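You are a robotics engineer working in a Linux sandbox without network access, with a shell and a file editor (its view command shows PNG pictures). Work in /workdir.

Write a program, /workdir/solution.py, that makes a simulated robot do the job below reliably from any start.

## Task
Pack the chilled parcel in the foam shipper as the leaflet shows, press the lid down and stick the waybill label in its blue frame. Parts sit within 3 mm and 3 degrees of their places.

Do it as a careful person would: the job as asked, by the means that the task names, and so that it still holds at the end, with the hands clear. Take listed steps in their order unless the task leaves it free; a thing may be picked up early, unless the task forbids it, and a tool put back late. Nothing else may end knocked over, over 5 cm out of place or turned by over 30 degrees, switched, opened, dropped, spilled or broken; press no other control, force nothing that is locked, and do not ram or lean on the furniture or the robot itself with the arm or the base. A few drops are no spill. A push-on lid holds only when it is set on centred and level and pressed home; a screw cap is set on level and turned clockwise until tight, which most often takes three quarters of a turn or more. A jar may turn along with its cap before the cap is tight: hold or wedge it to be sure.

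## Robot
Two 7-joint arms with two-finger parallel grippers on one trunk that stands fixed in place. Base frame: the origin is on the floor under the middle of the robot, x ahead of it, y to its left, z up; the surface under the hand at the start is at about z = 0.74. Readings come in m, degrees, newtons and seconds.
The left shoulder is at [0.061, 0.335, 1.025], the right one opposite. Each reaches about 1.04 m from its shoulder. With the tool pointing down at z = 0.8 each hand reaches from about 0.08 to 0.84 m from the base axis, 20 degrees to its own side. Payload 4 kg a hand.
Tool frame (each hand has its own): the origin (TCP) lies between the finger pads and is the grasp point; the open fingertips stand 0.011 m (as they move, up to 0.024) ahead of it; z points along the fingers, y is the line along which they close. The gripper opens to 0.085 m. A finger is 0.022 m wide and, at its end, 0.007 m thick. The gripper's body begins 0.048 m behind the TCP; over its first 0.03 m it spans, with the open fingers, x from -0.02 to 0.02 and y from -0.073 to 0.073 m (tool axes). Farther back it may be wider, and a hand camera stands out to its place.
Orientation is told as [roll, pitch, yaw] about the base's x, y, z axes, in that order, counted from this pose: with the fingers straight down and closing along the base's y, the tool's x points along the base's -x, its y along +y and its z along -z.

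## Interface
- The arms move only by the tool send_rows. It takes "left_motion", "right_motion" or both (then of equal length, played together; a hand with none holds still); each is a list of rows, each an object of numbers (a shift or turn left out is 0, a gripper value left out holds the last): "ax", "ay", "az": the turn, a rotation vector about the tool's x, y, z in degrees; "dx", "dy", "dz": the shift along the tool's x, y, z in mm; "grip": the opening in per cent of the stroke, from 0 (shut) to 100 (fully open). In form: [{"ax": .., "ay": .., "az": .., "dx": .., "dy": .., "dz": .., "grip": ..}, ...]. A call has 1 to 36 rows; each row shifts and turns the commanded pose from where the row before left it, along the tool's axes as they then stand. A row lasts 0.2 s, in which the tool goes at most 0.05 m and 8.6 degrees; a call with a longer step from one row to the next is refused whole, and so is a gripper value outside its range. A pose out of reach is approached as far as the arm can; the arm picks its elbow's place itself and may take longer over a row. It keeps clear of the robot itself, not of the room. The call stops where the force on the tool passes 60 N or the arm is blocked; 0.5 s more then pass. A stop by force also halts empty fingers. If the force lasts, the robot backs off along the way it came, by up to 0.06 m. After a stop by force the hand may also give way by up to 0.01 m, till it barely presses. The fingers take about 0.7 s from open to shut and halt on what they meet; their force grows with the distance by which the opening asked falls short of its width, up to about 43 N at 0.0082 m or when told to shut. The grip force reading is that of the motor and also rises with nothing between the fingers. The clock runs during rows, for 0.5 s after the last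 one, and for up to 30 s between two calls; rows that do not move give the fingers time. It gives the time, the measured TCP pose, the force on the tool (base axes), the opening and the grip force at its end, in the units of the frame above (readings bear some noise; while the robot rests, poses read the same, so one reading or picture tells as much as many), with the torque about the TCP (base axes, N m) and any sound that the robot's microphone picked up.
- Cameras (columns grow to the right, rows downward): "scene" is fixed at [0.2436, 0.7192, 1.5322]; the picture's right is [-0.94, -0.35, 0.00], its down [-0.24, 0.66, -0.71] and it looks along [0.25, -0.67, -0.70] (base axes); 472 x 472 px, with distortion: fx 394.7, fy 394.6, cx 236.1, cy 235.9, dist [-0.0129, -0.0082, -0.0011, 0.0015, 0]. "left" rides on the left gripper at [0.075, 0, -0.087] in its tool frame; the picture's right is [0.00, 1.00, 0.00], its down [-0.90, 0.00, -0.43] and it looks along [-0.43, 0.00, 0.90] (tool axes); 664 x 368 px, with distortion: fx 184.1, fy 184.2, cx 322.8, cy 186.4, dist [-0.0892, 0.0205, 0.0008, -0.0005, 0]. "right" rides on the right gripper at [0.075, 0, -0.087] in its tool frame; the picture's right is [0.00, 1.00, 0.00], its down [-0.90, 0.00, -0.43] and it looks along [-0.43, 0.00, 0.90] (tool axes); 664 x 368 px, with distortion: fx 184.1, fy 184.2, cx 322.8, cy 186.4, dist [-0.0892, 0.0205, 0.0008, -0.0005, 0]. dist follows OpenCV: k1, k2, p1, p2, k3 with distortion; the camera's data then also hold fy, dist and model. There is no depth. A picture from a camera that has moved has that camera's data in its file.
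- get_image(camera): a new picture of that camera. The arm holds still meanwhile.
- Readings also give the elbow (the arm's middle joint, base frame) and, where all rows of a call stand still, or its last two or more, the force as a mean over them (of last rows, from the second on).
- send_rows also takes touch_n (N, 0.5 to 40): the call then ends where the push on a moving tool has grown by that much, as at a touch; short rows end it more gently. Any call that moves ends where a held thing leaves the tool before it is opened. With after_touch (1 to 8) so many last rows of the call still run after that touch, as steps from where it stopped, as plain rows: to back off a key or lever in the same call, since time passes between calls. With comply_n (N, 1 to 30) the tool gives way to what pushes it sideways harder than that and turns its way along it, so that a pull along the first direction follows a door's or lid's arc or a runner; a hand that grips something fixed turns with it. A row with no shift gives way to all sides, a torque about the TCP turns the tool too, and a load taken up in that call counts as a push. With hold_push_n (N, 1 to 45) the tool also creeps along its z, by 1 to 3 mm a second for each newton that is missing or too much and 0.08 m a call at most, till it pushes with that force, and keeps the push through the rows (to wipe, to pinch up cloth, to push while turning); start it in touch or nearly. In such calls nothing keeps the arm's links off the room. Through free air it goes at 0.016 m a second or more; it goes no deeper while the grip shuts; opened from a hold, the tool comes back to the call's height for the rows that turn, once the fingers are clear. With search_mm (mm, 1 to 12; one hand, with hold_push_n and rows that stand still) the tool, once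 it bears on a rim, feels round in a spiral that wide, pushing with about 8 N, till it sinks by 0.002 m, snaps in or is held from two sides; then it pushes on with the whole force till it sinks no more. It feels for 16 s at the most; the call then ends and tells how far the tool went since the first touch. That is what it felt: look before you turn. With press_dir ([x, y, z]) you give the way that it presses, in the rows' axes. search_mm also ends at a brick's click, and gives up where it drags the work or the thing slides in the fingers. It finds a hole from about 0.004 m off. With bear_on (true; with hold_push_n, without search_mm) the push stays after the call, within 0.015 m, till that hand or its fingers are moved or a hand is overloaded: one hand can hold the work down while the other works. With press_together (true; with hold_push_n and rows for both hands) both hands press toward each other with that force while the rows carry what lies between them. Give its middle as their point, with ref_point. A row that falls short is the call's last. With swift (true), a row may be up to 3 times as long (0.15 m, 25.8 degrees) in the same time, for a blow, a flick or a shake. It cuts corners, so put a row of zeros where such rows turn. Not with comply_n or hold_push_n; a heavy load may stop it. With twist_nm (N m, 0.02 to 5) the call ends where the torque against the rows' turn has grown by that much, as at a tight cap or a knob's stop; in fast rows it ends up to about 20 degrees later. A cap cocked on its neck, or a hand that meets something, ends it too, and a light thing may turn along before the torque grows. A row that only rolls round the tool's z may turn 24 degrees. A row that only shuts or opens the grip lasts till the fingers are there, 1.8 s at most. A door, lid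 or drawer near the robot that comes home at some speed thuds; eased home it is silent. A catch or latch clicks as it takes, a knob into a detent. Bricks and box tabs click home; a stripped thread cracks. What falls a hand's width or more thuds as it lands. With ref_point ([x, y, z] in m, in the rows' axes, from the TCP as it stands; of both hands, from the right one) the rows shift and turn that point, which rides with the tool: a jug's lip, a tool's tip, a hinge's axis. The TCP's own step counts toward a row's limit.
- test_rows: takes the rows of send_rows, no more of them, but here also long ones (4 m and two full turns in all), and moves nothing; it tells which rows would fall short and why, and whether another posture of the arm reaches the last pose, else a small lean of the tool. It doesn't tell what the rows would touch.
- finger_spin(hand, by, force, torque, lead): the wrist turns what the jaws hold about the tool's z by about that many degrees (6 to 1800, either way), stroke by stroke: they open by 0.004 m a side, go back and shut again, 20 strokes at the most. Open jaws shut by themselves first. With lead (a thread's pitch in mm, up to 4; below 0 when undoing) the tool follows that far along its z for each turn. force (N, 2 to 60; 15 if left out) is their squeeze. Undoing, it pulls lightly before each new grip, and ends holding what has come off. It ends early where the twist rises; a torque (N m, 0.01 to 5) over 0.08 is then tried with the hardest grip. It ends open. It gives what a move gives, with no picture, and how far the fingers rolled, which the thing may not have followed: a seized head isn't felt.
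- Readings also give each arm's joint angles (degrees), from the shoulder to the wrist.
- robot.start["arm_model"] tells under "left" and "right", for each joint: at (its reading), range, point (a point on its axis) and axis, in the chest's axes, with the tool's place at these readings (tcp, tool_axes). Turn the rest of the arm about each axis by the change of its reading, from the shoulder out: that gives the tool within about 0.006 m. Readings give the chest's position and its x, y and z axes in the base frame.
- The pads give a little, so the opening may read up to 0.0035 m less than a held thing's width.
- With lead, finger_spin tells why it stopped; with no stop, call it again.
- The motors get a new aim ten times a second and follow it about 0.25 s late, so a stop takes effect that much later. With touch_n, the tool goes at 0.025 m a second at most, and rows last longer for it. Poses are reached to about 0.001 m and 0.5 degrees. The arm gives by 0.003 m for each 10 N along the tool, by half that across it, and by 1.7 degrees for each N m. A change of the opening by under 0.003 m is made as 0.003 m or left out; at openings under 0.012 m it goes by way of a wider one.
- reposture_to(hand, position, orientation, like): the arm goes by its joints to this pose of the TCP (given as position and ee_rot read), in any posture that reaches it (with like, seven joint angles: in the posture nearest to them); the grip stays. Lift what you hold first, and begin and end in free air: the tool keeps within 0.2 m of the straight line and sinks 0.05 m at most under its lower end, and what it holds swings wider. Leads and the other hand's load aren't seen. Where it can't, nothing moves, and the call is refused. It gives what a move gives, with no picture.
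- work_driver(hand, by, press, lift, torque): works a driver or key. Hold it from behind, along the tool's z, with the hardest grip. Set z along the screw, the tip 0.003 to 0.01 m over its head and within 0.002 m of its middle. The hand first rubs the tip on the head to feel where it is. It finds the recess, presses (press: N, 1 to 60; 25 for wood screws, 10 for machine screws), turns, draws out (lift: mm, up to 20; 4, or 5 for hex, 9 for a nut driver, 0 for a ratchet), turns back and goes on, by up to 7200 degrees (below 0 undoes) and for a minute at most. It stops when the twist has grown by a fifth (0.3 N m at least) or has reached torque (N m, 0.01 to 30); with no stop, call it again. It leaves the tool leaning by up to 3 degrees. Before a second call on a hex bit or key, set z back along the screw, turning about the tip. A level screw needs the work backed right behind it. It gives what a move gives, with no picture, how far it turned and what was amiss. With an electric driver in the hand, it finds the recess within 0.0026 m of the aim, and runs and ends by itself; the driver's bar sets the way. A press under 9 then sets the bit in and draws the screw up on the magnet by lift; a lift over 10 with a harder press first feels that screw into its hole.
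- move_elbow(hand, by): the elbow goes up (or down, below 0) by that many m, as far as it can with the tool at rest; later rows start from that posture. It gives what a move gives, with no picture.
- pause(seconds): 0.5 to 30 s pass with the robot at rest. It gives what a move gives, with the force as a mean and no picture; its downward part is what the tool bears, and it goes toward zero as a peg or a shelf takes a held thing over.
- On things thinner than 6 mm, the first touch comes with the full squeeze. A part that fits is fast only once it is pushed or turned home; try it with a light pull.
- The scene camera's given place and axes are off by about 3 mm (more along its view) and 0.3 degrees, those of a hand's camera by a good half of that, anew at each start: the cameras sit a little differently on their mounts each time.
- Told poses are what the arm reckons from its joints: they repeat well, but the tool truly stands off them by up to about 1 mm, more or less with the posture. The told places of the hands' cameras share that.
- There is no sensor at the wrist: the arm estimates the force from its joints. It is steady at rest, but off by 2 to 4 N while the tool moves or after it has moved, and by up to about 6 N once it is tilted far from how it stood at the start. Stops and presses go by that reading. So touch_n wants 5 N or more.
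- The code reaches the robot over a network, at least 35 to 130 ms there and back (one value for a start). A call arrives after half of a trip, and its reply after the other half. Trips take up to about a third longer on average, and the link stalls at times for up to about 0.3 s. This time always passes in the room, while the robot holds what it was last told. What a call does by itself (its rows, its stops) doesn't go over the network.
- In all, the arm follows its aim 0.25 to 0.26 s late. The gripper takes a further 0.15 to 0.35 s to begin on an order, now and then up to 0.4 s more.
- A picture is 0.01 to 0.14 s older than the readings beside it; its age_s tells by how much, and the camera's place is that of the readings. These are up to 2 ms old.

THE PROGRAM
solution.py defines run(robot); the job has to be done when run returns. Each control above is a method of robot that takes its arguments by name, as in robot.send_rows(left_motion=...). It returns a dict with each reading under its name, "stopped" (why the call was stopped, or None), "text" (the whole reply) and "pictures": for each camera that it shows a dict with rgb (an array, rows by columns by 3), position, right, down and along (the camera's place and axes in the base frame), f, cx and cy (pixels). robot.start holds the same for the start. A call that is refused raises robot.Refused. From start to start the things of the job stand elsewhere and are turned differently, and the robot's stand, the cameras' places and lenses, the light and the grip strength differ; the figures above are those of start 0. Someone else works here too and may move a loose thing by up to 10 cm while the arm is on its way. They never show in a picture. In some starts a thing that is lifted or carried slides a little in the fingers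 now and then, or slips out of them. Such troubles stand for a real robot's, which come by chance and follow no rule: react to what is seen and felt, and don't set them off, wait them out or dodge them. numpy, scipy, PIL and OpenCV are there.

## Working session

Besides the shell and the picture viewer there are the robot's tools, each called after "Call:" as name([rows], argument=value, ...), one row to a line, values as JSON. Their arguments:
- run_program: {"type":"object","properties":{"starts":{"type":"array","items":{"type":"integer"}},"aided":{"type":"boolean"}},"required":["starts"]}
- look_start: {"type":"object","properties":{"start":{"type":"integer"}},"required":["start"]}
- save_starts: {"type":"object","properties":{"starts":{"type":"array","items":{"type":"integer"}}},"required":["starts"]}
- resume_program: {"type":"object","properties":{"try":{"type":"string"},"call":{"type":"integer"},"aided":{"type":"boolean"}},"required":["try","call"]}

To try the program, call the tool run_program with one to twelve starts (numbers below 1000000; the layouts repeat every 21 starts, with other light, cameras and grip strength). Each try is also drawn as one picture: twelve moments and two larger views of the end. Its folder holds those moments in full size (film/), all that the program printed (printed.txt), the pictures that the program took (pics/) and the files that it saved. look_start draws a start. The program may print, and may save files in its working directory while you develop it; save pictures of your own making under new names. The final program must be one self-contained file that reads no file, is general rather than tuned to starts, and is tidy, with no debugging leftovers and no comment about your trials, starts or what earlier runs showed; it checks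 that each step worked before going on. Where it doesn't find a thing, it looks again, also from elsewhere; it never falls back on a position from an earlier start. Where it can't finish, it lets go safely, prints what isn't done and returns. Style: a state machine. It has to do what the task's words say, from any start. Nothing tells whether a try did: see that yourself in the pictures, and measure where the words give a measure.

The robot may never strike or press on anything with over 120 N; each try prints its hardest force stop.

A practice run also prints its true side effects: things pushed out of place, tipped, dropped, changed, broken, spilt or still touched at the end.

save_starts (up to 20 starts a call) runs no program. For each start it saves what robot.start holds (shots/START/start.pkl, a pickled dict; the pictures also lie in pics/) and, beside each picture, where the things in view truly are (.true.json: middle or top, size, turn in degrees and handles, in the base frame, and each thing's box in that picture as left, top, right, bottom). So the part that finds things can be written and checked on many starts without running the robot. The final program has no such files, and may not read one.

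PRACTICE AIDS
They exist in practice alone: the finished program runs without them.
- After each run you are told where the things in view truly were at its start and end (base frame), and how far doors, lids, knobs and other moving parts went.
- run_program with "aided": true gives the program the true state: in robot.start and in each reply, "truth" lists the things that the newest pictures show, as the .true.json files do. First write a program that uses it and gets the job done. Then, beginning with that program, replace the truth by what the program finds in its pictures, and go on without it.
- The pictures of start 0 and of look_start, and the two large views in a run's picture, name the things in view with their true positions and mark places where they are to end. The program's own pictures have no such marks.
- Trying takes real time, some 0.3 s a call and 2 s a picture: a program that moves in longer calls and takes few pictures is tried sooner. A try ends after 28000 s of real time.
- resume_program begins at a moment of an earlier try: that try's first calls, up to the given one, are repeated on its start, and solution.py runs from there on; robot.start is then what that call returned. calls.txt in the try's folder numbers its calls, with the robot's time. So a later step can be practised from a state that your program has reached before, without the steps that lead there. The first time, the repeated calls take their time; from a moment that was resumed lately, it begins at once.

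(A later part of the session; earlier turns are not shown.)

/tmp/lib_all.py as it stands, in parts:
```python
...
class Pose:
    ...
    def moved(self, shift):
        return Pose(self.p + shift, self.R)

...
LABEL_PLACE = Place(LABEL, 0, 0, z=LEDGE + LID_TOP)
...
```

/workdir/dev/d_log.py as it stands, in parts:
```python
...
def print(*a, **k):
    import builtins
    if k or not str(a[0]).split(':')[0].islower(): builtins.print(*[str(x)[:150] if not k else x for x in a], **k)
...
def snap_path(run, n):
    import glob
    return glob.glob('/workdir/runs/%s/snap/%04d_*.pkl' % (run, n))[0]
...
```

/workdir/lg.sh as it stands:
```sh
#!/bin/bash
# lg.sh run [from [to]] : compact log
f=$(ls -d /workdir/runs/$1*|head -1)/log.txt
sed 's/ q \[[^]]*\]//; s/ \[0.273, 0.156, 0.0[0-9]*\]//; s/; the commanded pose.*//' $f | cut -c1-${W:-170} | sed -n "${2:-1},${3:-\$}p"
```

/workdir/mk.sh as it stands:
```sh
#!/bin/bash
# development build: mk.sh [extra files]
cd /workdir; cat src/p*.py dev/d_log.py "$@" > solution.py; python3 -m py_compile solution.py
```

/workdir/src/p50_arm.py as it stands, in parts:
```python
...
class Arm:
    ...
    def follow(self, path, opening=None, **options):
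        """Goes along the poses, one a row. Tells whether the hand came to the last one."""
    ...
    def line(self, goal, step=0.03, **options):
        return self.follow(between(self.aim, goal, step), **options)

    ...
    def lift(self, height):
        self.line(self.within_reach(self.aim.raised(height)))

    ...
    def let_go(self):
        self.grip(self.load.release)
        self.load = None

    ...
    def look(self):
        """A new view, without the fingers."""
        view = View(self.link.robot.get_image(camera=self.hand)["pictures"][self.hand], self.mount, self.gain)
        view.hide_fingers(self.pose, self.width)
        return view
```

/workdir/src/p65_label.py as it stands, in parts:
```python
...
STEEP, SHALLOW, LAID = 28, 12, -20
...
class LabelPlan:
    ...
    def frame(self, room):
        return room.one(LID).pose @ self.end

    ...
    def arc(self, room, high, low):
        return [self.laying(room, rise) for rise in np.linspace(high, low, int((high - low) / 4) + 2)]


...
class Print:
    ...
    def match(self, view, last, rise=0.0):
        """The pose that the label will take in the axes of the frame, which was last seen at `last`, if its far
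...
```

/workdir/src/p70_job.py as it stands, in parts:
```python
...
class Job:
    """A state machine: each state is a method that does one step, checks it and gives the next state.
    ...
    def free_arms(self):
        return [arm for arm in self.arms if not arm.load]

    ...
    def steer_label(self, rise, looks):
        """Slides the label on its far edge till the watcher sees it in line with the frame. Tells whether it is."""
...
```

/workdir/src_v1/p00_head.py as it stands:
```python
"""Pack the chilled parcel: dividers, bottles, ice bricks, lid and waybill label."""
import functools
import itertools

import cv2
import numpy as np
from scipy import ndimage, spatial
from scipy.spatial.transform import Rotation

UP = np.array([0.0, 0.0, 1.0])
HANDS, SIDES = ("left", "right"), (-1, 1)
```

```bash
cd /workdir && for d in runs/0[34]*; do l=$(grep "label-lid" $d/log.txt 2>/dev/null | tail -1 | grep -o "label-lid.*lid tilt" | grep ", 1[89].0\]"); [ -n "$l" ] && echo "$(basename $d) $l"; done
```

```text
034_start27 label-lid [3.0, 0.9, 19.0] yaw -1.0 tilt 0 z [0.85, 0.85] lid tilt
035_start27 label-lid [0.1, 2.0, 19.0] yaw 0.0 tilt 0 z [0.85, 0.85] lid tilt
036_start27 label-lid [0.1, 1.0, 19.0] yaw 0.0 tilt 0 z [0.85, 0.85] lid tilt
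037_start27 label-lid [-0.9, 1.0, 19.0] yaw 0.0 tilt 0 z [0.85, 0.85] lid tilt
044_start33 label-lid [-0.2, 1.0, 19.0] yaw 0.0 tilt 0 z [0.85, 0.85] lid tilt
045_start43 label-lid [4.0, 0.1, 19.0] yaw 0.0 tilt 0 z [0.85, 0.85] lid tilt
045_start45 label-lid [0.0, 0.0, 19.0] yaw 0.0 tilt 0 z [0.85, 0.85] lid tilt
045_start47 label-lid [-2.0, -0.2, 19.0] yaw 0.0 tilt 0 z [0.85, 0.85] lid tilt
045_start48 label-lid [-1.0, 0.0, 19.0] yaw 0.0 tilt 0 z [0.85, 0.85] lid tilt
045_start49 label-lid [-1.0, -1.0, 19.0] yaw 0.0 tilt 0 z [0.85, 0.85] lid tilt
045_start50 label-lid [-0.9, 0.4, 19.0] yaw 0.0 tilt 0 z [0.85, 0.85] lid tilt
045_start51 label-lid [4.1, 0.7, 19.0] yaw -1.0 tilt 0 z [0.849, 0.851] lid tilt
047_start53 label-lid [-0.9, 1.0, 19.0] yaw 0.0 tilt 0 z [0.849, 0.852] lid tilt
048_start53 label-lid [-2.0, 0.1, 19.0] yaw 0.0 tilt 0 z [0.85, 0.85] lid tilt
049_start43 label-lid [-1.0, 2.0, 19.0] yaw 0.0 tilt 0 z [0.849, 0.851] lid tilt
```

```bash
cd /workdir && for s in 43 45 47 48 49 50 51 53; do echo "## $s"; awk '/^== stick_label/{f=1} f{print} /^== press_label/{if(f)exit}' runs/045_start$s/log.txt | grep -v "fit\[" | tail -11 | sed 's/ q \[[^]]*\]//; s/ lid tilt.*//' | cut -c1-130; done
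```

```text
## 43
  #341 t519.8 send_ r n2 [0.3925, -0.0184, 0.9177] F [-2.1, -0.6, -0.9] w 0.0003 32.2 
  #342 pic left | label-lid [10.0, -0.8, 50.0] yaw 0.0 tilt 29 z [0.85, 0.912]
     match [-0.2, -0.1, -0.2, 11.7] 0.97
  #343 t523.1 send_ r n11 [0.3868, -0.0185, 0.8928] F [-0.7, -0.1, -2.0] w 0.0003 32.2 
  #344 pic left | label-lid [8.0, 0.1, 38.0] yaw 0.0 tilt 3 z [0.85, 0.888]
     match [0.0, -0.1, -0.2, 2.1] 0.97
  #345 t524.7 send_ r n1 [0.3868, -0.0184, 0.8931] F [-2.0, -0.7, -1.3] w 0.0119 0.0 
  #346 t527.3 send_ r n10 [0.3614, -0.0173, 0.9236] F [-0.1, -1.7, -3.2] w 0.0119 0.1 
  #347 t528.5 send_ r n3 [0.361, -0.0171, 0.9839] F [-3.4, -0.7, -1.5] w 0.0119 0.0 
== choose #347 t528.5 
== press_label #347 t528.5 
## 45
  #328 t502.6 send_ r n7 [0.4333, 0.0742, 0.9135] F [-0.8, -0.1, 1.8] w 0.0004 29.3 
  #329 pic left | label-lid [8.1, 0.4, 49.0] yaw 0.0 tilt 27 z [0.85, 0.909]
     match [-0.0, -0.0, 0.1, 11.4] 0.96
  #330 t506.3 send_ r n11 [0.428, 0.0741, 0.8894] F [0.2, -1.0, 3.1] w 0.0004 29.0 
  #331 pic left | label-lid [6.1, 0.6, 37.0] yaw 0.0 tilt 4 z [0.85, 0.885]
     match [0.1, -0.0, 0.3, 1.6] 0.96
  #332 t507.9 send_ r n1 [0.428, 0.0741, 0.8895] F [-0.1, -1.1, 2.7] w 0.0121 0.1 
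  #333 t510.4 send_ r n9 [0.3985, 0.0717, 0.9171] F [-0.8, 0.0, 2.6] w 0.0121 0.1 
  #334 t511.8 send_ r n4 [0.3986, 0.072, 0.9771] F [-0.9, 0.3, 1.8] w 0.0121 0.1 
== choose #334 t511.8 
== press_label #334 t511.8 
## 47
  #329 pic left | label-lid [4.0, 0.4, 36.0] yaw 0.0 tilt 3 z [0.85, 0.883]
     match [-1.5, -0.4, -0.0, 1.8] 0.97
  #330 t517.0 send_ r n2 [0.5346, -0.0875, 0.8885] F [-0.9, 0.2, 1.8] w 0.0004 36.8 
  #331 pic left | label-lid [3.0, 0.3, 36.0] yaw 0.0 tilt 3 z [0.85, 0.884]
     match [-1.4, -0.4, -0.1, 2.1] 0.97
  #332 t518.5 send_ r n2 [0.535, -0.0865, 0.8885] F [-1.6, -1.6, 1.0] w 0.0004 37.6 
  #333 t519.8 send_ r n1 [0.5343, -0.0846, 0.8883] F [-1.9, 1.2, -0.3] w 0.012 0.1 
  #334 t522.4 send_ r n10 [0.5322, -0.1127, 0.9159] F [-3.2, 2.6, 0.3] w 0.012 0.1 
  #335 t523.8 send_ r n3 [0.5313, -0.113, 0.9761] F [-0.9, 1.3, -0.3] w 0.012 0.1 
== choose #335 t523.8 
== press_label #335 t523.8 
## 48
  #323 t486.1 send_ r n7 [0.621, -0.2061, 0.9123] F [0.8, 0.7, 4.7] w 0.0005 16.4 
  #324 pic left | label-lid [7.0, 0.7, 48.0] yaw 0.0 tilt 27 z [0.85, 0.908]
     match [-0.7, 0.5, 0.1, 11.4] 0.95
  #325 t489.2 send_ r n11 [0.622, -0.2109, 0.8887] F [0.7, 1.1, 3.2] w 0.0005 17.0 
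  #326 pic left | label-lid [5.0, -0.2, 36.0] yaw 0.0 tilt 3 z [0.85, 0.885]
     match [-0.6, -0.7, 0.5, 3.4] 0.94
  #327 t490.8 send_ r n1 [0.622, -0.2109, 0.8888] F [0.8, 1.1, 3.1] w 0.012 0.1 
  #328 t493.1 send_ r n9 [0.6231, -0.2405, 0.917] F [-1.1, 0.9, 0.8] w 0.012 0.0 
  #329 t494.5 send_ r n4 [0.6228, -0.2403, 0.9768] F [0.0, 0.3, 0.4] w 0.012 0.0 
== choose #329 t494.5 
== press_label #329 t494.5 
## 49
  #329 pic left | label-lid [4.0, -1.1, 36.0] yaw 0.0 tilt 2 z [0.85, 0.884]
     match [-0.9, -0.6, 0.1, 4.6] 0.97
  #330 t495.4 send_ r n2 [0.5389, -0.1872, 0.8893] F [2.5, 1.2, -1.7] w 0.0004 29.3 
  #331 pic left | label-lid [5.0, -0.1, 36.0] yaw 0.0 tilt 3 z [0.85, 0.885]
     match [-0.9, -0.6, 0.1, 4.6] 0.97
  #332 t496.7 send_ r n2 [0.539, -0.1869, 0.8887] F [3.1, 0.2, -1.1] w 0.0004 29.7 
  #333 t497.9 send_ r n1 [0.5373, -0.1858, 0.8887] F [0.8, 1.4, -1.7] w 0.012 0.0 
  #334 t500.2 send_ r n9 [0.5384, -0.2144, 0.9168] F [0.3, 2.1, -2.5] w 0.012 0.0 
  #335 t501.6 send_ r n4 [0.5384, -0.2142, 0.9771] F [-0.2, 0.6, -2.5] w 0.012 0.2 
== choose #335 t501.6 
== press_label #335 t501.6 
## 50
  #351 t554.2 send_ r n7 [0.441, -0.1524, 0.9164] F [0.9, -1.6, -2.8] w 0.0003 24.4 
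  #352 pic left | label-lid [9.4, -1.1, 49.0] yaw 0.0 tilt 28 z [0.85, 0.911]
     match [-0.6, -0.5, 0.2, 8.9] 0.99
  #353 t557.4 send_ r n11 [0.446, -0.1495, 0.8922] F [1.3, -0.8, -1.5] w 0.0003 23.9 
  #354 pic left | label-lid [6.7, 0.2, 37.0] yaw 0.0 tilt 2 z [0.85, 0.887]
     match [-0.2, -0.2, 0.1, 2.5] 0.98
  #355 t559.1 send_ r n1 [0.4458, -0.1496, 0.8921] F [0.6, -0.7, -2.4] w 0.0119 0.0 
  #356 t561.7 send_ r n10 [0.4693, -0.139, 0.9227] F [0.1, -0.9, -2.6] w 0.0119 0.2 
  #357 t563.2 send_ r n3 [0.4687, -0.1388, 0.9619] F [-0.4, 1.2, -3.0] w 0.0119 0.1 right hand out of reach, approached as far as 
== choose #357 t563.2 
== press_label #357 t563.2 
## 51
  #328 pic left | label-lid [9.0, -0.6, 40.0] yaw 0.0 tilt 8 z [0.85, 0.893]
     match [-1.4, 0.1, 0.1, 0.3] 0.89
  #329 t489.9 send_ r n2 [0.4474, 0.0025, 0.8991] F [0.7, 0.2, 1.4] w 0.0004 12.6 
  #330 pic left | label-lid [8.0, -0.5, 40.0] yaw 0.0 tilt 9 z [0.85, 0.893]
     match [-1.1, -0.7, 0.3, 0.3] 0.88
  #331 t491.2 send_ r n2 [0.4451, 0.0017, 0.899] F [-0.6, 1.3, 0.5] w 0.0004 13.2 
  #332 t492.4 send_ r n1 [0.4452, 0.0016, 0.8989] F [-0.6, 1.5, 0.3] w 0.0119 0.1 
  #333 t494.7 send_ r n9 [0.4676, 0.002, 0.9318] F [-1.4, 1.2, 1.0] w 0.0119 0.1 
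  #334 t496.6 send_ r n4 [0.4678, 0.0026, 0.9867] F [-1.9, 1.0, 0.0] w 0.0119 0.1 right hand out of reach, approached as far as th
== choose #334 t496.6 
== press_label #334 t496.6 
## 53
  #324 t483.9 send_ r n7 [0.5861, -0.107, 0.9123] F [-1.8, -0.7, 0.6] w 0.0003 23.4 
  #325 pic left | label-lid [8.0, -0.4, 48.0] yaw 0.0 tilt 27 z [0.85, 0.909]
     match [-0.0, 0.1, 0.1, 12.8] 0.96
  #326 t487.0 send_ r n11 [0.5863, -0.1127, 0.8884] F [-0.2, -2.9, 0.0] w 0.0003 22.6 
  #327 pic left | label-lid [5.0, 0.7, 36.0] yaw 0.0 tilt 4 z [0.85, 0.885]
     match [-0.3, 0.6, -0.2, 2.2] 0.95
  #328 t488.8 send_ r n1 [0.5863, -0.1127, 0.8884] F [-2.0, -2.8, 0.3] w 0.0119 0.1 
  #329 t491.4 send_ r n10 [0.5882, -0.1411, 0.9159] F [-1.3, 1.3, -1.5] w 0.0119 0.0 
  #330 t492.8 send_ r n4 [0.5878, -0.1416, 0.976] F [-0.9, -0.8, -1.5] w 0.0119 0.0 
== choose #330 t492.8 
== press_label #330 t492.8 
```

```bash
cd /workdir && cat > dev/x24.py <<'E'
RESUME = (snap_path('045_start53', 316), 'post_watcher')
STOP_AT = lambda job, name: name == 'press_label'
def _stick(self):
    plan, arm, room, watcher = self.plan, self.plan.arm, self.room, self.free_arms()[0]
    arm.follow(plan.arc(room, STEEP, SHALLOW))
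    self.steer_label(SHALLOW, 4)
    arm.follow(plan.arc(room, SHALLOW, LAID))
    plan.thing.pose, plan.thing.place = plan.frame(room), LABEL_PLACE
    watcher.look()
    arm.let_go()
    watcher.look()
    for k in range(5):
        arm.line(arm.aim.moved(-0.005 * plan.frame(room).R[:, 0]), 0.003)
        watcher.look()
    arm.line(arm.aim.moved(-0.02 * arm.aim.R[:, 2]), 0.005)
    watcher.look()
    arm.lift(0.06)
    self.print.match(watcher.look(), plan.frame(room))
    return self.choose
Job.stick_label = _stick
E
./mk.sh dev/x24.py
```

```text
(no output)
```

Call:
resume_program(try="045_start53", call=316, aided=true)

```text
start 53: the program ran to its end; ended at 498 s after 27 calls; force stops 0; side effects: none; picture: runs/056_start53/film.png
truly, at the start (base frame, m): foam shipper middle [0.581, -0.056, 0.771], turned -87.0 degrees; long divider middle [0.763, -0.07, 0.767], turned -90.0 degrees; short divider middle [0.725, -0.07, 0.767], turned -90.0 degrees; short divider middle [0.687, -0.07, 0.767], turned -90.0 degrees; chilli sauce bottle middle [0.449, -0.336, 0.779], turned 9.0 degrees; honey bottle middle [0.386, -0.065, 0.779], turned 14.0 degrees; chilli sauce bottle middle [0.618, -0.266, 0.779], turned -134.0 degrees; chilli sauce bottle middle [0.558, -0.406, 0.779], turned 14.0 degrees; honey bottle middle [0.471, -0.467, 0.779], turned 118.0 degrees; chilli sauce bottle middle [0.371, -0.156, 0.779], turned 121.0 degrees; ice brick middle [0.428, 0.215, 0.774], turned 25.0 degrees; ice brick middle [0.703, 0.355, 0.774], turned 165.0 degrees; ice brick middle [0.454, 0.335, 0.774], turned 35.0 degrees; ice brick middle [0.589, 0.305, 0.774], turned -77.0 degrees; foam lid middle [0.636, 0.184, 0.777], turned -1.0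 degrees; waybill label middle [0.768, -0.368, 0.815], turned -66.0 degrees
truly, at the end (base frame, m): foam shipper middle [0.584, -0.054, 0.771], turned -87.0 degrees; foam lid middle [0.584, -0.055, 0.831], turned -87.0 degrees; waybill label middle [0.583, -0.056, 0.851], turned 3.0 degrees; leaflet middle [0.889, -0.02, 0.873], turned -90.0 degrees; label feeder middle [0.785, -0.36, 0.777], turned -66.0 degrees
```

```bash
cd /workdir && W=125 ./lg.sh 056_start53 | tail -25; sed -i "s/045_start53', 316/045_start51', 315/" dev/x24.py; ./mk.sh dev/x24.py
```

```text
     fit[sight_frame] share 1.00 n129 shift [-0.0, 0.1, 0.0] turn 0.1
     match [-0.6, 0.0, -0.0, 14.9] 0.99
  #326 t487.3 send_ r n11 [0.5865, -0.1127, 0.8878] F [0.1, -0.9, 1.1] w 0.0003 23.1 
  #327 pic left | label-lid [5.0, 0.7, 36.0] yaw 0.0 tilt 3 z [0.85, 0.884] lid tilt 0 | lid true-believed [0.8, 0.4, -0.0]
  #328 t488.6 send_ r n1 [0.5865, -0.1127, 0.888] F [-0.9, -0.1, 1.7] w 0.0119 0.0 
  #329 pic left | label-lid [3.0, 0.8, 34.0] yaw 0.0 tilt 3 z [0.85, 0.88] lid tilt 0 | lid true-believed [0.8, 0.4, -0.0]
  #330 t489.8 send_ r n3 [0.5865, -0.1176, 0.8878] F [-2.4, -1.1, -2.0] w 0.0119 0.0 
  #331 pic left | label-lid [1.0, 0.9, 33.0] yaw 0.0 tilt 11 z [0.85, 0.878] lid tilt 0 | lid true-believed [0.8, 0.4, -0.0]
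  #332 t491.1 send_ r n3 [0.5865, -0.1227, 0.8879] F [-1.8, -1.0, 1.3] w 0.0119 0.0 
  #333 pic left | label-lid [1.0, 0.9, 31.0] yaw 0.0 tilt 10 z [0.85, 0.875] lid tilt 0 | lid true-believed [0.8, 0.4, -0.0]
  #334 t492.4 send_ r n3 [0.5864, -0.1272, 0.888] F [-2.2, 1.7, -0.2] w 0.0119 0.0 
  #335 pic left | label-lid [1.0, 0.9, 30.0] yaw 0.0 tilt 7 z [0.85, 0.871] lid tilt 0 | lid true-believed [0.8, 0.4, -0.0]
  #336 t493.7 send_ r n3 [0.5875, -0.1322, 0.8881] F [-2.9, -0.6, 0.6] w 0.0119 0.0 
  #337 pic left | label-lid [-0.9, 1.0, 20.0] yaw 0.0 tilt 2 z [0.85, 0.852] lid tilt 0 | lid true-believed [0.8, 0.4, -0.0]
  #338 t495.0 send_ r n3 [0.5876, -0.1374, 0.8882] F [-1.9, -0.6, -0.7] w 0.0119 0.0 
  #339 pic left | label-lid [-0.9, 1.0, 20.0] yaw 0.0 tilt 2 z [0.85, 0.852] lid tilt 0 | lid true-believed [0.8, 0.4, -0.0]
  #340 t496.7 send_ r n5 [0.5885, -0.1522, 0.9028] F [-0.6, 0.8, -0.4] w 0.0119 0.1 
  #341 pic left | label-lid [-0.9, 1.0, 20.0] yaw 0.0 tilt 2 z [0.85, 0.852] lid tilt 0 | lid true-believed [0.8, 0.4, -0.0]
  #342 t498.2 send_ r n4 [0.5887, -0.1522, 0.9623] F [-1.5, -0.9, 0.1] w 0.0119 0.0 
  #343 pic left | label-lid [-0.9, 1.0, 20.0] yaw 0.0 tilt 2 z [0.85, 0.852] lid tilt 0 | lid true-believed [0.8, 0.4, -0.0]
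     fit[sight_frame] share 1.00 n129 shift [0.4, 0.1, 0.0] turn 0.1
     match [-0.2, 0.7, -0.1, 3.9] 0.97
== choose #343 t498.2 
== press_label #343 t498.2 
== end t498.2
```

Call:
resume_program(try="045_start51", call=315, aided=true)

```text
start 51: the program ran to its end; ended at 503 s after 33 calls; force stops 0; side effects: none; picture: runs/057_start51/film.png
truly, at the start (base frame, m): foam shipper middle [0.397, -0.002, 0.771], turned 4.0 degrees; long divider middle [0.763, -0.02, 0.767], turned -90.0 degrees; short divider middle [0.725, -0.02, 0.767], turned -90.0 degrees; short divider middle [0.687, -0.02, 0.767], turned -90.0 degrees; chilli sauce bottle middle [0.34, -0.158, 0.779], turned 86.0 degrees; honey bottle middle [0.607, -0.15, 0.779], turned -146.0 degrees; chilli sauce bottle middle [0.609, -0.4, 0.779], turned -125.0 degrees; chilli sauce bottle middle [0.46, -0.381, 0.779], turned -177.0 degrees; honey bottle middle [0.512, -0.234, 0.779], turned 153.0 degrees; chilli sauce bottle middle [0.459, -0.143, 0.779], turned -68.0 degrees; ice brick middle [0.385, 0.226, 0.774], turned 61.0 degrees; ice brick middle [0.713, 0.382, 0.774], turned -1.0 degrees; ice brick middle [0.646, 0.362, 0.774], turned -121.0 degrees; ice brick middle [0.848, 0.337, 0.774], turned -26.0 degrees; foam lid middle [0.603, 0.227, 0.777], turned -8.0 degrees; waybill label middle [0.731, -0.292, 0.815], turned -89.0 degrees
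truly, at the end (base frame, m): foam shipper middle [0.398, -0.002, 0.771], turned 4.0 degrees; foam lid middle [0.399, -0.002, 0.831], turned 4.0 degrees; waybill label middle [0.399, -0.002, 0.85], turned 93.0 degrees; leaflet middle [0.882, 0.019, 0.873], turned -89.0 degrees; label feeder middle [0.749, -0.292, 0.777], turned -89.0 degrees
```

```bash
cd /workdir && W=125 ./lg.sh 057_start51 | tail -25; sed -i "s/045_start51', 315/045_start43', 331/" dev/x24.py; ./mk.sh dev/x24.py
```

```text
     fit[sight_frame] share 1.00 n129 shift [1.0, -0.6, 0.0] turn 0.1
     match [0.3, 0.6, -0.1, 12.4] 0.98
  #331 t491.1 send_ r n11 [0.4463, 0.0013, 0.8987] F [-1.1, 1.9, 2.3] w 0.0004 12.6 
  #332 pic left | label-lid [10.0, 0.4, 40.0] yaw -1.0 tilt 8 z [0.85, 0.893] lid tilt 0 | lid true-believed [1.3, -0.4, -0.0
  #333 t492.4 send_ r n1 [0.4463, 0.0013, 0.8987] F [-0.9, 2.1, 2.9] w 0.0119 0.1 
  #334 pic left | label-lid [8.0, 0.5, 38.0] yaw -1.0 tilt 7 z [0.85, 0.889] lid tilt 0 | lid true-believed [2.3, -0.4, -0.0]
  #335 t493.6 send_ r n3 [0.4515, 0.0017, 0.8987] F [-1.2, 1.4, 1.9] w 0.0119 0.1 
  #336 pic left | label-lid [5.0, -0.3, 39.0] yaw -1.0 tilt 17 z [0.85, 0.889] lid tilt 0 | lid true-believed [2.3, -0.4, -0.
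  #337 t494.8 send_ r n3 [0.4567, 0.002, 0.898] F [-1.2, 0.8, 1.7] w 0.0119 0.1 
  #338 pic left | label-lid [4.0, -0.2, 36.0] yaw -1.0 tilt 15 z [0.85, 0.885] lid tilt 0 | lid true-believed [2.3, -0.4, -0.
  #339 t496.1 send_ r n3 [0.4614, 0.0023, 0.8987] F [-1.3, 0.7, 2.0] w 0.0119 0.0 
  #340 pic left | label-lid [3.0, -0.2, 34.0] yaw -1.0 tilt 12 z [0.85, 0.881] lid tilt 0 | lid true-believed [2.3, -0.4, -0.
  #341 t497.3 send_ r n3 [0.4667, 0.0025, 0.8979] F [0.0, 1.7, 1.7] w 0.0119 0.1 
  #342 pic left | label-lid [0.0, 0.0, 19.0] yaw -1.0 tilt 0 z [0.85, 0.85] lid tilt 0 | lid true-believed [2.3, -0.4, -0.0]
  #343 t498.5 send_ r n3 [0.4719, 0.0029, 0.8985] F [-0.2, 1.8, 2.0] w 0.0119 0.1 
  #344 pic left | label-lid [0.0, 0.0, 19.0] yaw -1.0 tilt 0 z [0.85, 0.85] lid tilt 0 | lid true-believed [2.3, -0.4, -0.0]
  #345 t500.1 send_ r n5 [0.4829, 0.0037, 0.9149] F [-0.3, 1.0, 1.0] w 0.0119 0.0 
  #346 pic left | label-lid [0.0, 0.0, 19.0] yaw -1.0 tilt 0 z [0.85, 0.85] lid tilt 0 | lid true-believed [2.3, -0.4, -0.0]
  #347 t502.5 send_ r n3 [0.4832, 0.0035, 0.9595] F [-0.8, 0.9, 0.8] w 0.0119 0.0 right hand out of reach, approached as far 
  #348 pic left | label-lid [0.0, 0.0, 19.0] yaw -1.0 tilt 0 z [0.85, 0.85] lid tilt 0 | lid true-believed [2.3, -0.4, -0.0]
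     fit[sight_frame] share 1.00 n129 shift [2.3, -0.8, 0.0] turn 0.0
     match [0.6, -0.4, -0.0, 2.0] 0.98
== choose #348 t502.5 
== press_label #348 t502.5 
== end t502.5
```

Call:
resume_program(try="045_start43", call=331, aided=true)

```text
start 43: the program ran to its end; ended at 535 s after 29 calls; force stops 0; side effects: none; picture: runs/058_start43/film.png
truly, at the start (base frame, m): foam shipper middle [0.441, -0.019, 0.771], turned 179.0 degrees; long divider middle [0.763, 0.03, 0.767], turned -90.0 degrees; short divider middle [0.725, 0.03, 0.767], turned -90.0 degrees; short divider middle [0.687, 0.03, 0.767], turned -90.0 degrees; chilli sauce bottle middle [0.439, -0.174, 0.779], turned -140.0 degrees; honey bottle middle [0.658, -0.117, 0.779], turned -2.0 degrees; chilli sauce bottle middle [0.584, -0.163, 0.779], turned -13.0 degrees; chilli sauce bottle middle [0.767, -0.371, 0.779], turned -164.0 degrees; honey bottle middle [0.44, -0.34, 0.779], turned -113.0 degrees; chilli sauce bottle middle [0.528, -0.249, 0.779], turned -150.0 degrees; ice brick middle [0.665, 0.395, 0.774], turned -122.0 degrees; ice brick middle [0.877, 0.392, 0.774], turned -53.0 degrees; ice brick middle [0.593, 0.279, 0.774], turned -31.0 degrees; ice brick middle [0.49, 0.157, 0.774], turned -156.0 degrees; foam lid middle [0.399, 0.346, 0.777], turned 25.0 degrees; waybill label middle [0.716, -0.232, 0.815], turned -94.0 degrees
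truly, at the end (base frame, m): foam shipper middle [0.441, -0.02, 0.771], turned 179.0 degrees; foam lid middle [0.44, -0.019, 0.831], turned -1.0 degrees; waybill label middle [0.44, -0.019, 0.85], turned -92.0 degrees; leaflet middle [0.897, 0.081, 0.873], turned -90.0 degrees; label feeder middle [0.734, -0.234, 0.777], turned -94.0 degrees
```

```bash
cd /workdir && W=125 ./lg.sh 058_start43 | tail -25
```

```text
     fit[sight_frame] share 1.00 n129 shift [0.9, -0.1, 0.0] turn 0.0
     match [0.7, 0.1, -0.5, 10.9] 0.97
  #343 t523.6 send_ r n11 [0.3872, -0.0179, 0.8932] F [-0.5, -0.6, 0.7] w 0.0003 32.3 
  #344 pic left | label-lid [8.0, 0.1, 38.0] yaw 0.0 tilt 5 z [0.85, 0.888] lid tilt 0 | lid true-believed [0.5, -0.8, -0.0]
  #345 t524.9 send_ r n1 [0.3872, -0.0179, 0.8932] F [-0.6, -0.6, 0.8] w 0.0119 0.0 
  #346 pic left | label-lid [6.0, 0.1, 36.0] yaw 0.0 tilt 6 z [0.85, 0.884] lid tilt 0 | lid true-believed [0.5, -0.8, -0.0]
  #347 t526.2 send_ r n3 [0.3816, -0.0173, 0.8932] F [-0.9, -0.5, -1.5] w 0.0119 0.1 
  #348 pic left | label-lid [4.0, 0.1, 35.0] yaw -1.0 tilt 14 z [0.85, 0.882] lid tilt 0 | lid true-believed [0.5, 0.2, -0.0]
  #349 t527.6 send_ r n3 [0.3768, -0.0172, 0.8932] F [-0.1, 0.0, -2.5] w 0.0119 0.0 
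  #350 pic left | label-lid [3.0, 0.0, 33.0] yaw -1.0 tilt 12 z [0.85, 0.879] lid tilt 0 | lid true-believed [0.5, 0.2, -0.0]
  #351 t528.9 send_ r n3 [0.3716, -0.0171, 0.8934] F [-0.3, -2.6, -1.9] w 0.0119 0.0 
  #352 pic left | label-lid [2.0, 0.0, 31.0] yaw -1.0 tilt 10 z [0.85, 0.875] lid tilt 0 | lid true-believed [0.5, 0.2, -0.0]
  #353 t530.2 send_ r n3 [0.3665, -0.0167, 0.8933] F [0.6, 0.7, -1.5] w 0.0119 0.0 
  #354 pic left | label-lid [0.0, 0.0, 19.0] yaw -1.0 tilt 0 z [0.85, 0.85] lid tilt 0 | lid true-believed [0.5, 0.2, -0.0]
  #355 t531.5 send_ r n3 [0.3615, -0.017, 0.8932] F [0.3, 0.0, -2.3] w 0.0119 0.1 
  #356 pic left | label-lid [0.0, 0.0, 19.0] yaw -1.0 tilt 0 z [0.85, 0.85] lid tilt 0 | lid true-believed [0.5, 0.2, -0.0]
  #357 t533.5 send_ r n6 [0.3487, -0.0166, 0.9085] F [-1.4, 0.3, -2.5] w 0.0119 0.0 
  #358 pic left | label-lid [0.0, 0.0, 19.0] yaw -1.0 tilt 0 z [0.85, 0.85] lid tilt 0 | lid true-believed [0.5, 0.2, -0.0]
  #359 t535.0 send_ r n4 [0.3489, -0.0162, 0.9694] F [-1.6, -1.1, -2.0] w 0.0119 0.0 
  #360 pic left | label-lid [0.0, 0.0, 19.0] yaw -1.0 tilt 0 z [0.85, 0.85] lid tilt 0 | lid true-believed [0.5, 0.2, -0.0]
     fit[sight_frame] share 1.00 n129 shift [0.9, -0.4, 0.0] turn 0.1
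     match [0.1, -0.3, -0.5, -0.5] 0.97
== choose #360 t535.0 
== press_label #360 t535.0 
== end t535.0
```

```bash
cd /workdir && wc -l src/* && cat src/p00_head.py src/p05_const.py src/p10_geom.py src/p20_kin.py src/p25_hand.py
```

```text
   15 src/p00_head.py
   12 src/p05_const.py
   92 src/p10_geom.py
   73 src/p20_kin.py
   45 src/p25_hand.py
  117 src/p30_view.py
  197 src/p35_fit.py
  137 src/p40_kinds.py
   84 src/p45_room.py
  230 src/p50_arm.py
  173 src/p60_plan.py
  142 src/p65_label.py
   83 src/p68_find.py
  475 src/p70_job.py
 1875 total
"""Pack the chilled parcel: dividers, bottles, ice bricks, lid and waybill label."""
import contextlib
import copy
import functools
import itertools
import operator

import cv2
import numpy as np
from scipy import ndimage, optimize, spatial
from scipy.spatial.transform import Rotation

UP = np.array([0.0, 0.0, 1.0])
HANDS, SIDES = ("left", "right"), (-1, 1)
first = operator.itemgetter(0)
# Sizes in metres. A thing's origin is the middle of its underside, its x its long level axis.
TABLE = 0.740
SHIPPER_HALF = (0.1365, 0.078)          # outside of the shipper and of the lid
CAVITY_HALF = (0.119, 0.0605)
CROSS_WALL = 0.093                      # the walls between the bottles' bay and the brick pockets
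FLOOR, WALL_TOP, LEDGE, LIP, CAPS = 0.015, 0.042, 0.054, 0.063, 0.093
LID_TOP, HANDLE_TOP = 0.0555, 0.074
HANDLE_AT, HANDLE_HALF = 0.101, (0.011, 0.035)
FRAME_HALF, FRAME_LINE = (0.0745, 0.0555), 0.004
LABEL_HALF, LABEL_LEVEL = (0.065, 0.046), 0.0755
RACK_HALF, RACK_TOP, RACK_SLOTS = (0.099, 0.058), 0.005, (-0.026, 0.012, 0.050)
FULL_OPENING = 0.085


# ---------------------------------------------------------------- geometry

def unit(v):
    v = np.asarray(v, float)
    return v / np.linalg.norm(v, axis=-1, keepdims=True)


def turn(axis, degrees):
    """Rotation matrix of a turn about an axis."""
    return Rotation.from_rotvec(unit(axis) * degrees, degrees=True).as_matrix()


def turn_vector(R):
    """Rotation vector of a matrix, in degrees."""
    return Rotation.from_matrix(R).as_rotvec(degrees=True)


def heading(degrees):
    return np.array([np.cos(np.radians(degrees)), np.sin(np.radians(degrees)), 0.0])


def bearing(v):
    return float(np.degrees(np.arctan2(v[1], v[0])))


def wrap(degrees, period=360.0):
    return (degrees + period / 2) % period - period / 2


class Pose:
    """A rigid frame: its origin p and its axes, the columns of R."""

    def __init__(self, p=(0, 0, 0), R=None):
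        self.p = np.array(p, float)
        self.R = np.eye(3) if R is None else np.array(R, float)

    @staticmethod
    def flat(x, y, z, yaw):
        return Pose((x, y, z), turn(UP, yaw))

    def __matmul__(self, other):
        return Pose(self.p + self.R @ other.p, self.R @ other.R)

    def inv(self):
        return Pose(-self.R.T @ self.p, self.R.T)

    def at(self, points):
        """Own coordinates to outer ones."""
        return np.asarray(points, float) @ self.R.T + self.p

    def local(self, points):
        """Outer coordinates to own ones."""
        return (np.asarray(points, float) - self.p) @ self.R

    def moved(self, shift):
        return Pose(self.p + shift, self.R)

    def raised(self, height):
        return self.moved(UP * height)

    def at_height(self, z):
        return self.raised(z - self.p[2])

    def nudged(self, step):
        """Shifted by step[:3] and turned by step[3:] (radians) about its origin, in outer axes."""
        return Pose(self.p + step[:3], Rotation.from_rotvec(step[3:6]).as_matrix() @ self.R)

    def angle_to(self, other):
        return float(np.linalg.norm(turn_vector(self.R.T @ other.R)))

    @property
    def yaw(self):
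        return bearing(self.R[:, 0])

    @property
    def tilt(self):
        return float(np.degrees(np.arccos(np.clip(self.R[2, 2], -1, 1))))


def apart(a, b):
    """The level distance between two poses."""
    return float(np.hypot(*(a.p - b.p)[:2]))


def hand_axes(camera_side, pitch=0.0, lean=0.0):
    """Tool axes: fingers down with the camera toward the bearing camera_side, then swung toward the
    camera's side by pitch (about the closing line) and toward the tool's y by lean."""
    x = heading(camera_side)
    R = np.column_stack([x, np.cross(-UP, x), -UP])
    return R @ turn((0, 1, 0), pitch) @ turn((-1, 0, 0), lean)


# ---------------------------------------------------------------- arm kinematics

def spin_z(a):
    c, s, o = np.cos(a), np.sin(a), np.zeros_like(a)
    return np.stack([c, -s, o, s, c, o, o, o, o + 1], -1).reshape(a.shape + (3, 3))


def spin_y(a):
    c, s, o = np.cos(a), np.sin(a), np.zeros_like(a)
    return np.stack([c, o, s, o, o + 1, o, -s, o, c], -1).reshape(a.shape + (3, 3))


class Kinematics:
    """A shoulder-elbow-wrist model of one arm, taken from the arm model that the robot tells."""

    SWIVELS = np.radians(np.arange(-80.0, 81.0, 8.0))

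    def __init__(self, model, chest):
        self.model, self.chest = model, chest
        self.limits = np.array(model["range"], float)
        tool, points, axes = self.forward(np.zeros(7))
        self.shoulder = np.array([points[0][0], points[0][1], points[1][2]])
        self.upper = points[3][2] - points[1][2]
        self.fore = points[5][2] - points[3][2]
        self.hand = tool.p[2] - points[5][2]
        self.signs = np.sign(axes[:, 1] + axes[:, 2])
        self.flange = tool.R
        self.outward = np.sign(self.shoulder[1])

    def forward(self, q):
        """The tool's pose, and each joint's point and axis, at these joint angles."""
        m, link, points, axes = self.model, self.chest, [], []
        for point, axis, zero, angle in zip(m["point"], m["axis"], m["at"], q):
            points.append(link.at(point))
            axes.append(link.R @ unit(axis))
            R = turn(axis, angle - zero)
            link = link @ Pose(np.array(point) - R @ point, R)
        return link @ Pose(m["tcp"], np.array(m["tool_axes"]).T), np.array(points), np.array(axes)

    def wrist(self, pose):
        """Where the wrist is for a tool pose, counted from the shoulder."""
        return pose.p - self.hand * pose.R[:, 2] - self.shoulder

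    def posture(self, pose, longest=0.722):
        """The easiest joint angles for a pose and their cost, or (None, inf) if it is out of reach."""
        wrist = self.wrist(pose)
        d = np.linalg.norm(wrist)
        if not 0.275 < d < longest:
            return None, np.inf
        n = wrist / d
        top = unit(UP - n * n[2])
        side = np.cross(top, n) * self.outward
        along = (d * d + self.upper ** 2 - self.fore ** 2) / (2 * d)
        swivel = self.SWIVELS[:, None]
        elbow = n * along + np.sqrt(self.upper ** 2 - along ** 2) * (top * np.cos(swivel) + side * np.sin(swivel))
        a1, a2 = np.arctan2(elbow[:, 1], elbow[:, 0]), np.arccos(elbow[:, 2] / self.upper)
        R = spin_z(a1) @ spin_y(a2)
        fore = np.einsum("nji,nj->ni", R, (wrist - elbow) / self.fore)
        a3, a4 = np.arctan2(fore[:, 1], fore[:, 0]), np.arccos(np.clip(fore[:, 2], -1, 1))
        W = (R @ spin_z(a3) @ spin_y(a4)).transpose(0, 2, 1) @ pose.R @ self.flange.T
        a5, a6 = np.arctan2(W[:, 1, 2], W[:, 0, 2]), np.arccos(np.clip(W[:, 2, 2], -1, 1))
        a7 = np.arctan2(W[:, 2, 1], -W[:, 2, 0])
        both = [(a1, a2, a3, a4, a5, a6, a7), (a1, a2, a3, a4, a5 + np.pi, -a6, a7 + np.pi)]
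        q = wrap(np.degrees(np.vstack([np.stack(a, 1) for a in both]))) * self.signs
        room = np.minimum(q - self.limits[:, 0], self.limits[:, 1] - q)
        cost = (np.tile((np.degrees(self.SWIVELS) - 12) / 40, 2) ** 2 + (q[:, 4] / 100) ** 4 + (q[:, 6] / 140) ** 4
                + (np.clip(20 - np.abs(q[:, 5]), 0, None) / 20) ** 2
                + (np.clip(20 - room, 0, None) ** 2).sum(1) / 150 + (max(d - 0.68, 0) / 0.03) ** 2)
        cost[room.min(1) < 5] = np.inf
        best = int(np.argmin(cost))
        return (q[best], float(cost[best])) if np.isfinite(cost[best]) else (None, np.inf)


# ---------------------------------------------------------------- the hand's shape

def box_corners(x, y, z):
    return np.array([(a, b, c) for a in x for b in y for c in z], float)


def circle(radius, z, count=28):
    return np.array([radius * heading(360 * (k + 0.5) / count) + z * UP for k in range(count)])


def tip_ahead(opening):
    """How far the fingertips stand ahead of the TCP: they swing forward as they shut."""
    return np.sqrt(0.05715 ** 2 - (opening / 2 - 0.005) ** 2) - 0.0325


def fingertips(spot, axes):
    """The tool's pose at which the shut fingertips, pitched or not, just touch a level face at this spot."""
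    return Pose(spot - tip_ahead(0) * axes[:, 2] + 0.011 * np.sign(round(axes[2, 0], 2)) * axes[:, 0], axes)


def finger_sections(opening):
    """Cross sections of one finger from its tip back to the palm, each as four corners in tool axes."""
    y, tip = opening / 2, tip_ahead(opening)
    rows = [(tip, y, y + 0.007, 0.011), (tip - 0.019, y, y + 0.010, 0.011), (tip - 0.036, y, y + 0.016, 0.014),
            (tip - 0.050, 0.6 * y, y + 0.030, 0.020), (-0.062, 0.0, 0.054 + 0.45 * y, 0.020),
            (-0.085, 0.0, 0.054 + 0.45 * y, 0.020)]
    return [box_corners((-x, x), (inner, outer), (z,)) for z, inner, outer, x in rows]


@functools.lru_cache(maxsize=None)
def hand_points(opening):
    """Points over the fingers, palm, wrist and camera in tool axes, for checking the room around them."""
    s = finger_sections(opening)
    finger = np.vstack([a + (b - a) * t for a, b in zip(s, s[1:]) for t in (0, 0.33, 0.67)] + s[-1:])
    finger = np.vstack([finger, finger * [0, 1, 1]])
    return np.vstack([finger, finger * [1, -1, 1]]
                     + [circle(r, -z, 12) for z, r in ((0.085, 0.038), (0.12, 0.044), (0.17, 0.047),
                                                       (0.22, 0.047), (0.27, 0.047), (0.32, 0.05))]
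                     + [box_corners((0.058,), (-0.02, 0.02), (-0.092,)),
                        box_corners((0.092,), (-0.02, 0.02), (-0.076,)),
                        box_corners((0.106,), (-0.02, 0.02), (-0.105,)),
                        box_corners((0.085,), (-0.046, 0, 0.046), (-0.150, -0.185)),
                        box_corners((-0.062,), (-0.025, 0.025), (-0.090, -0.135))])
```

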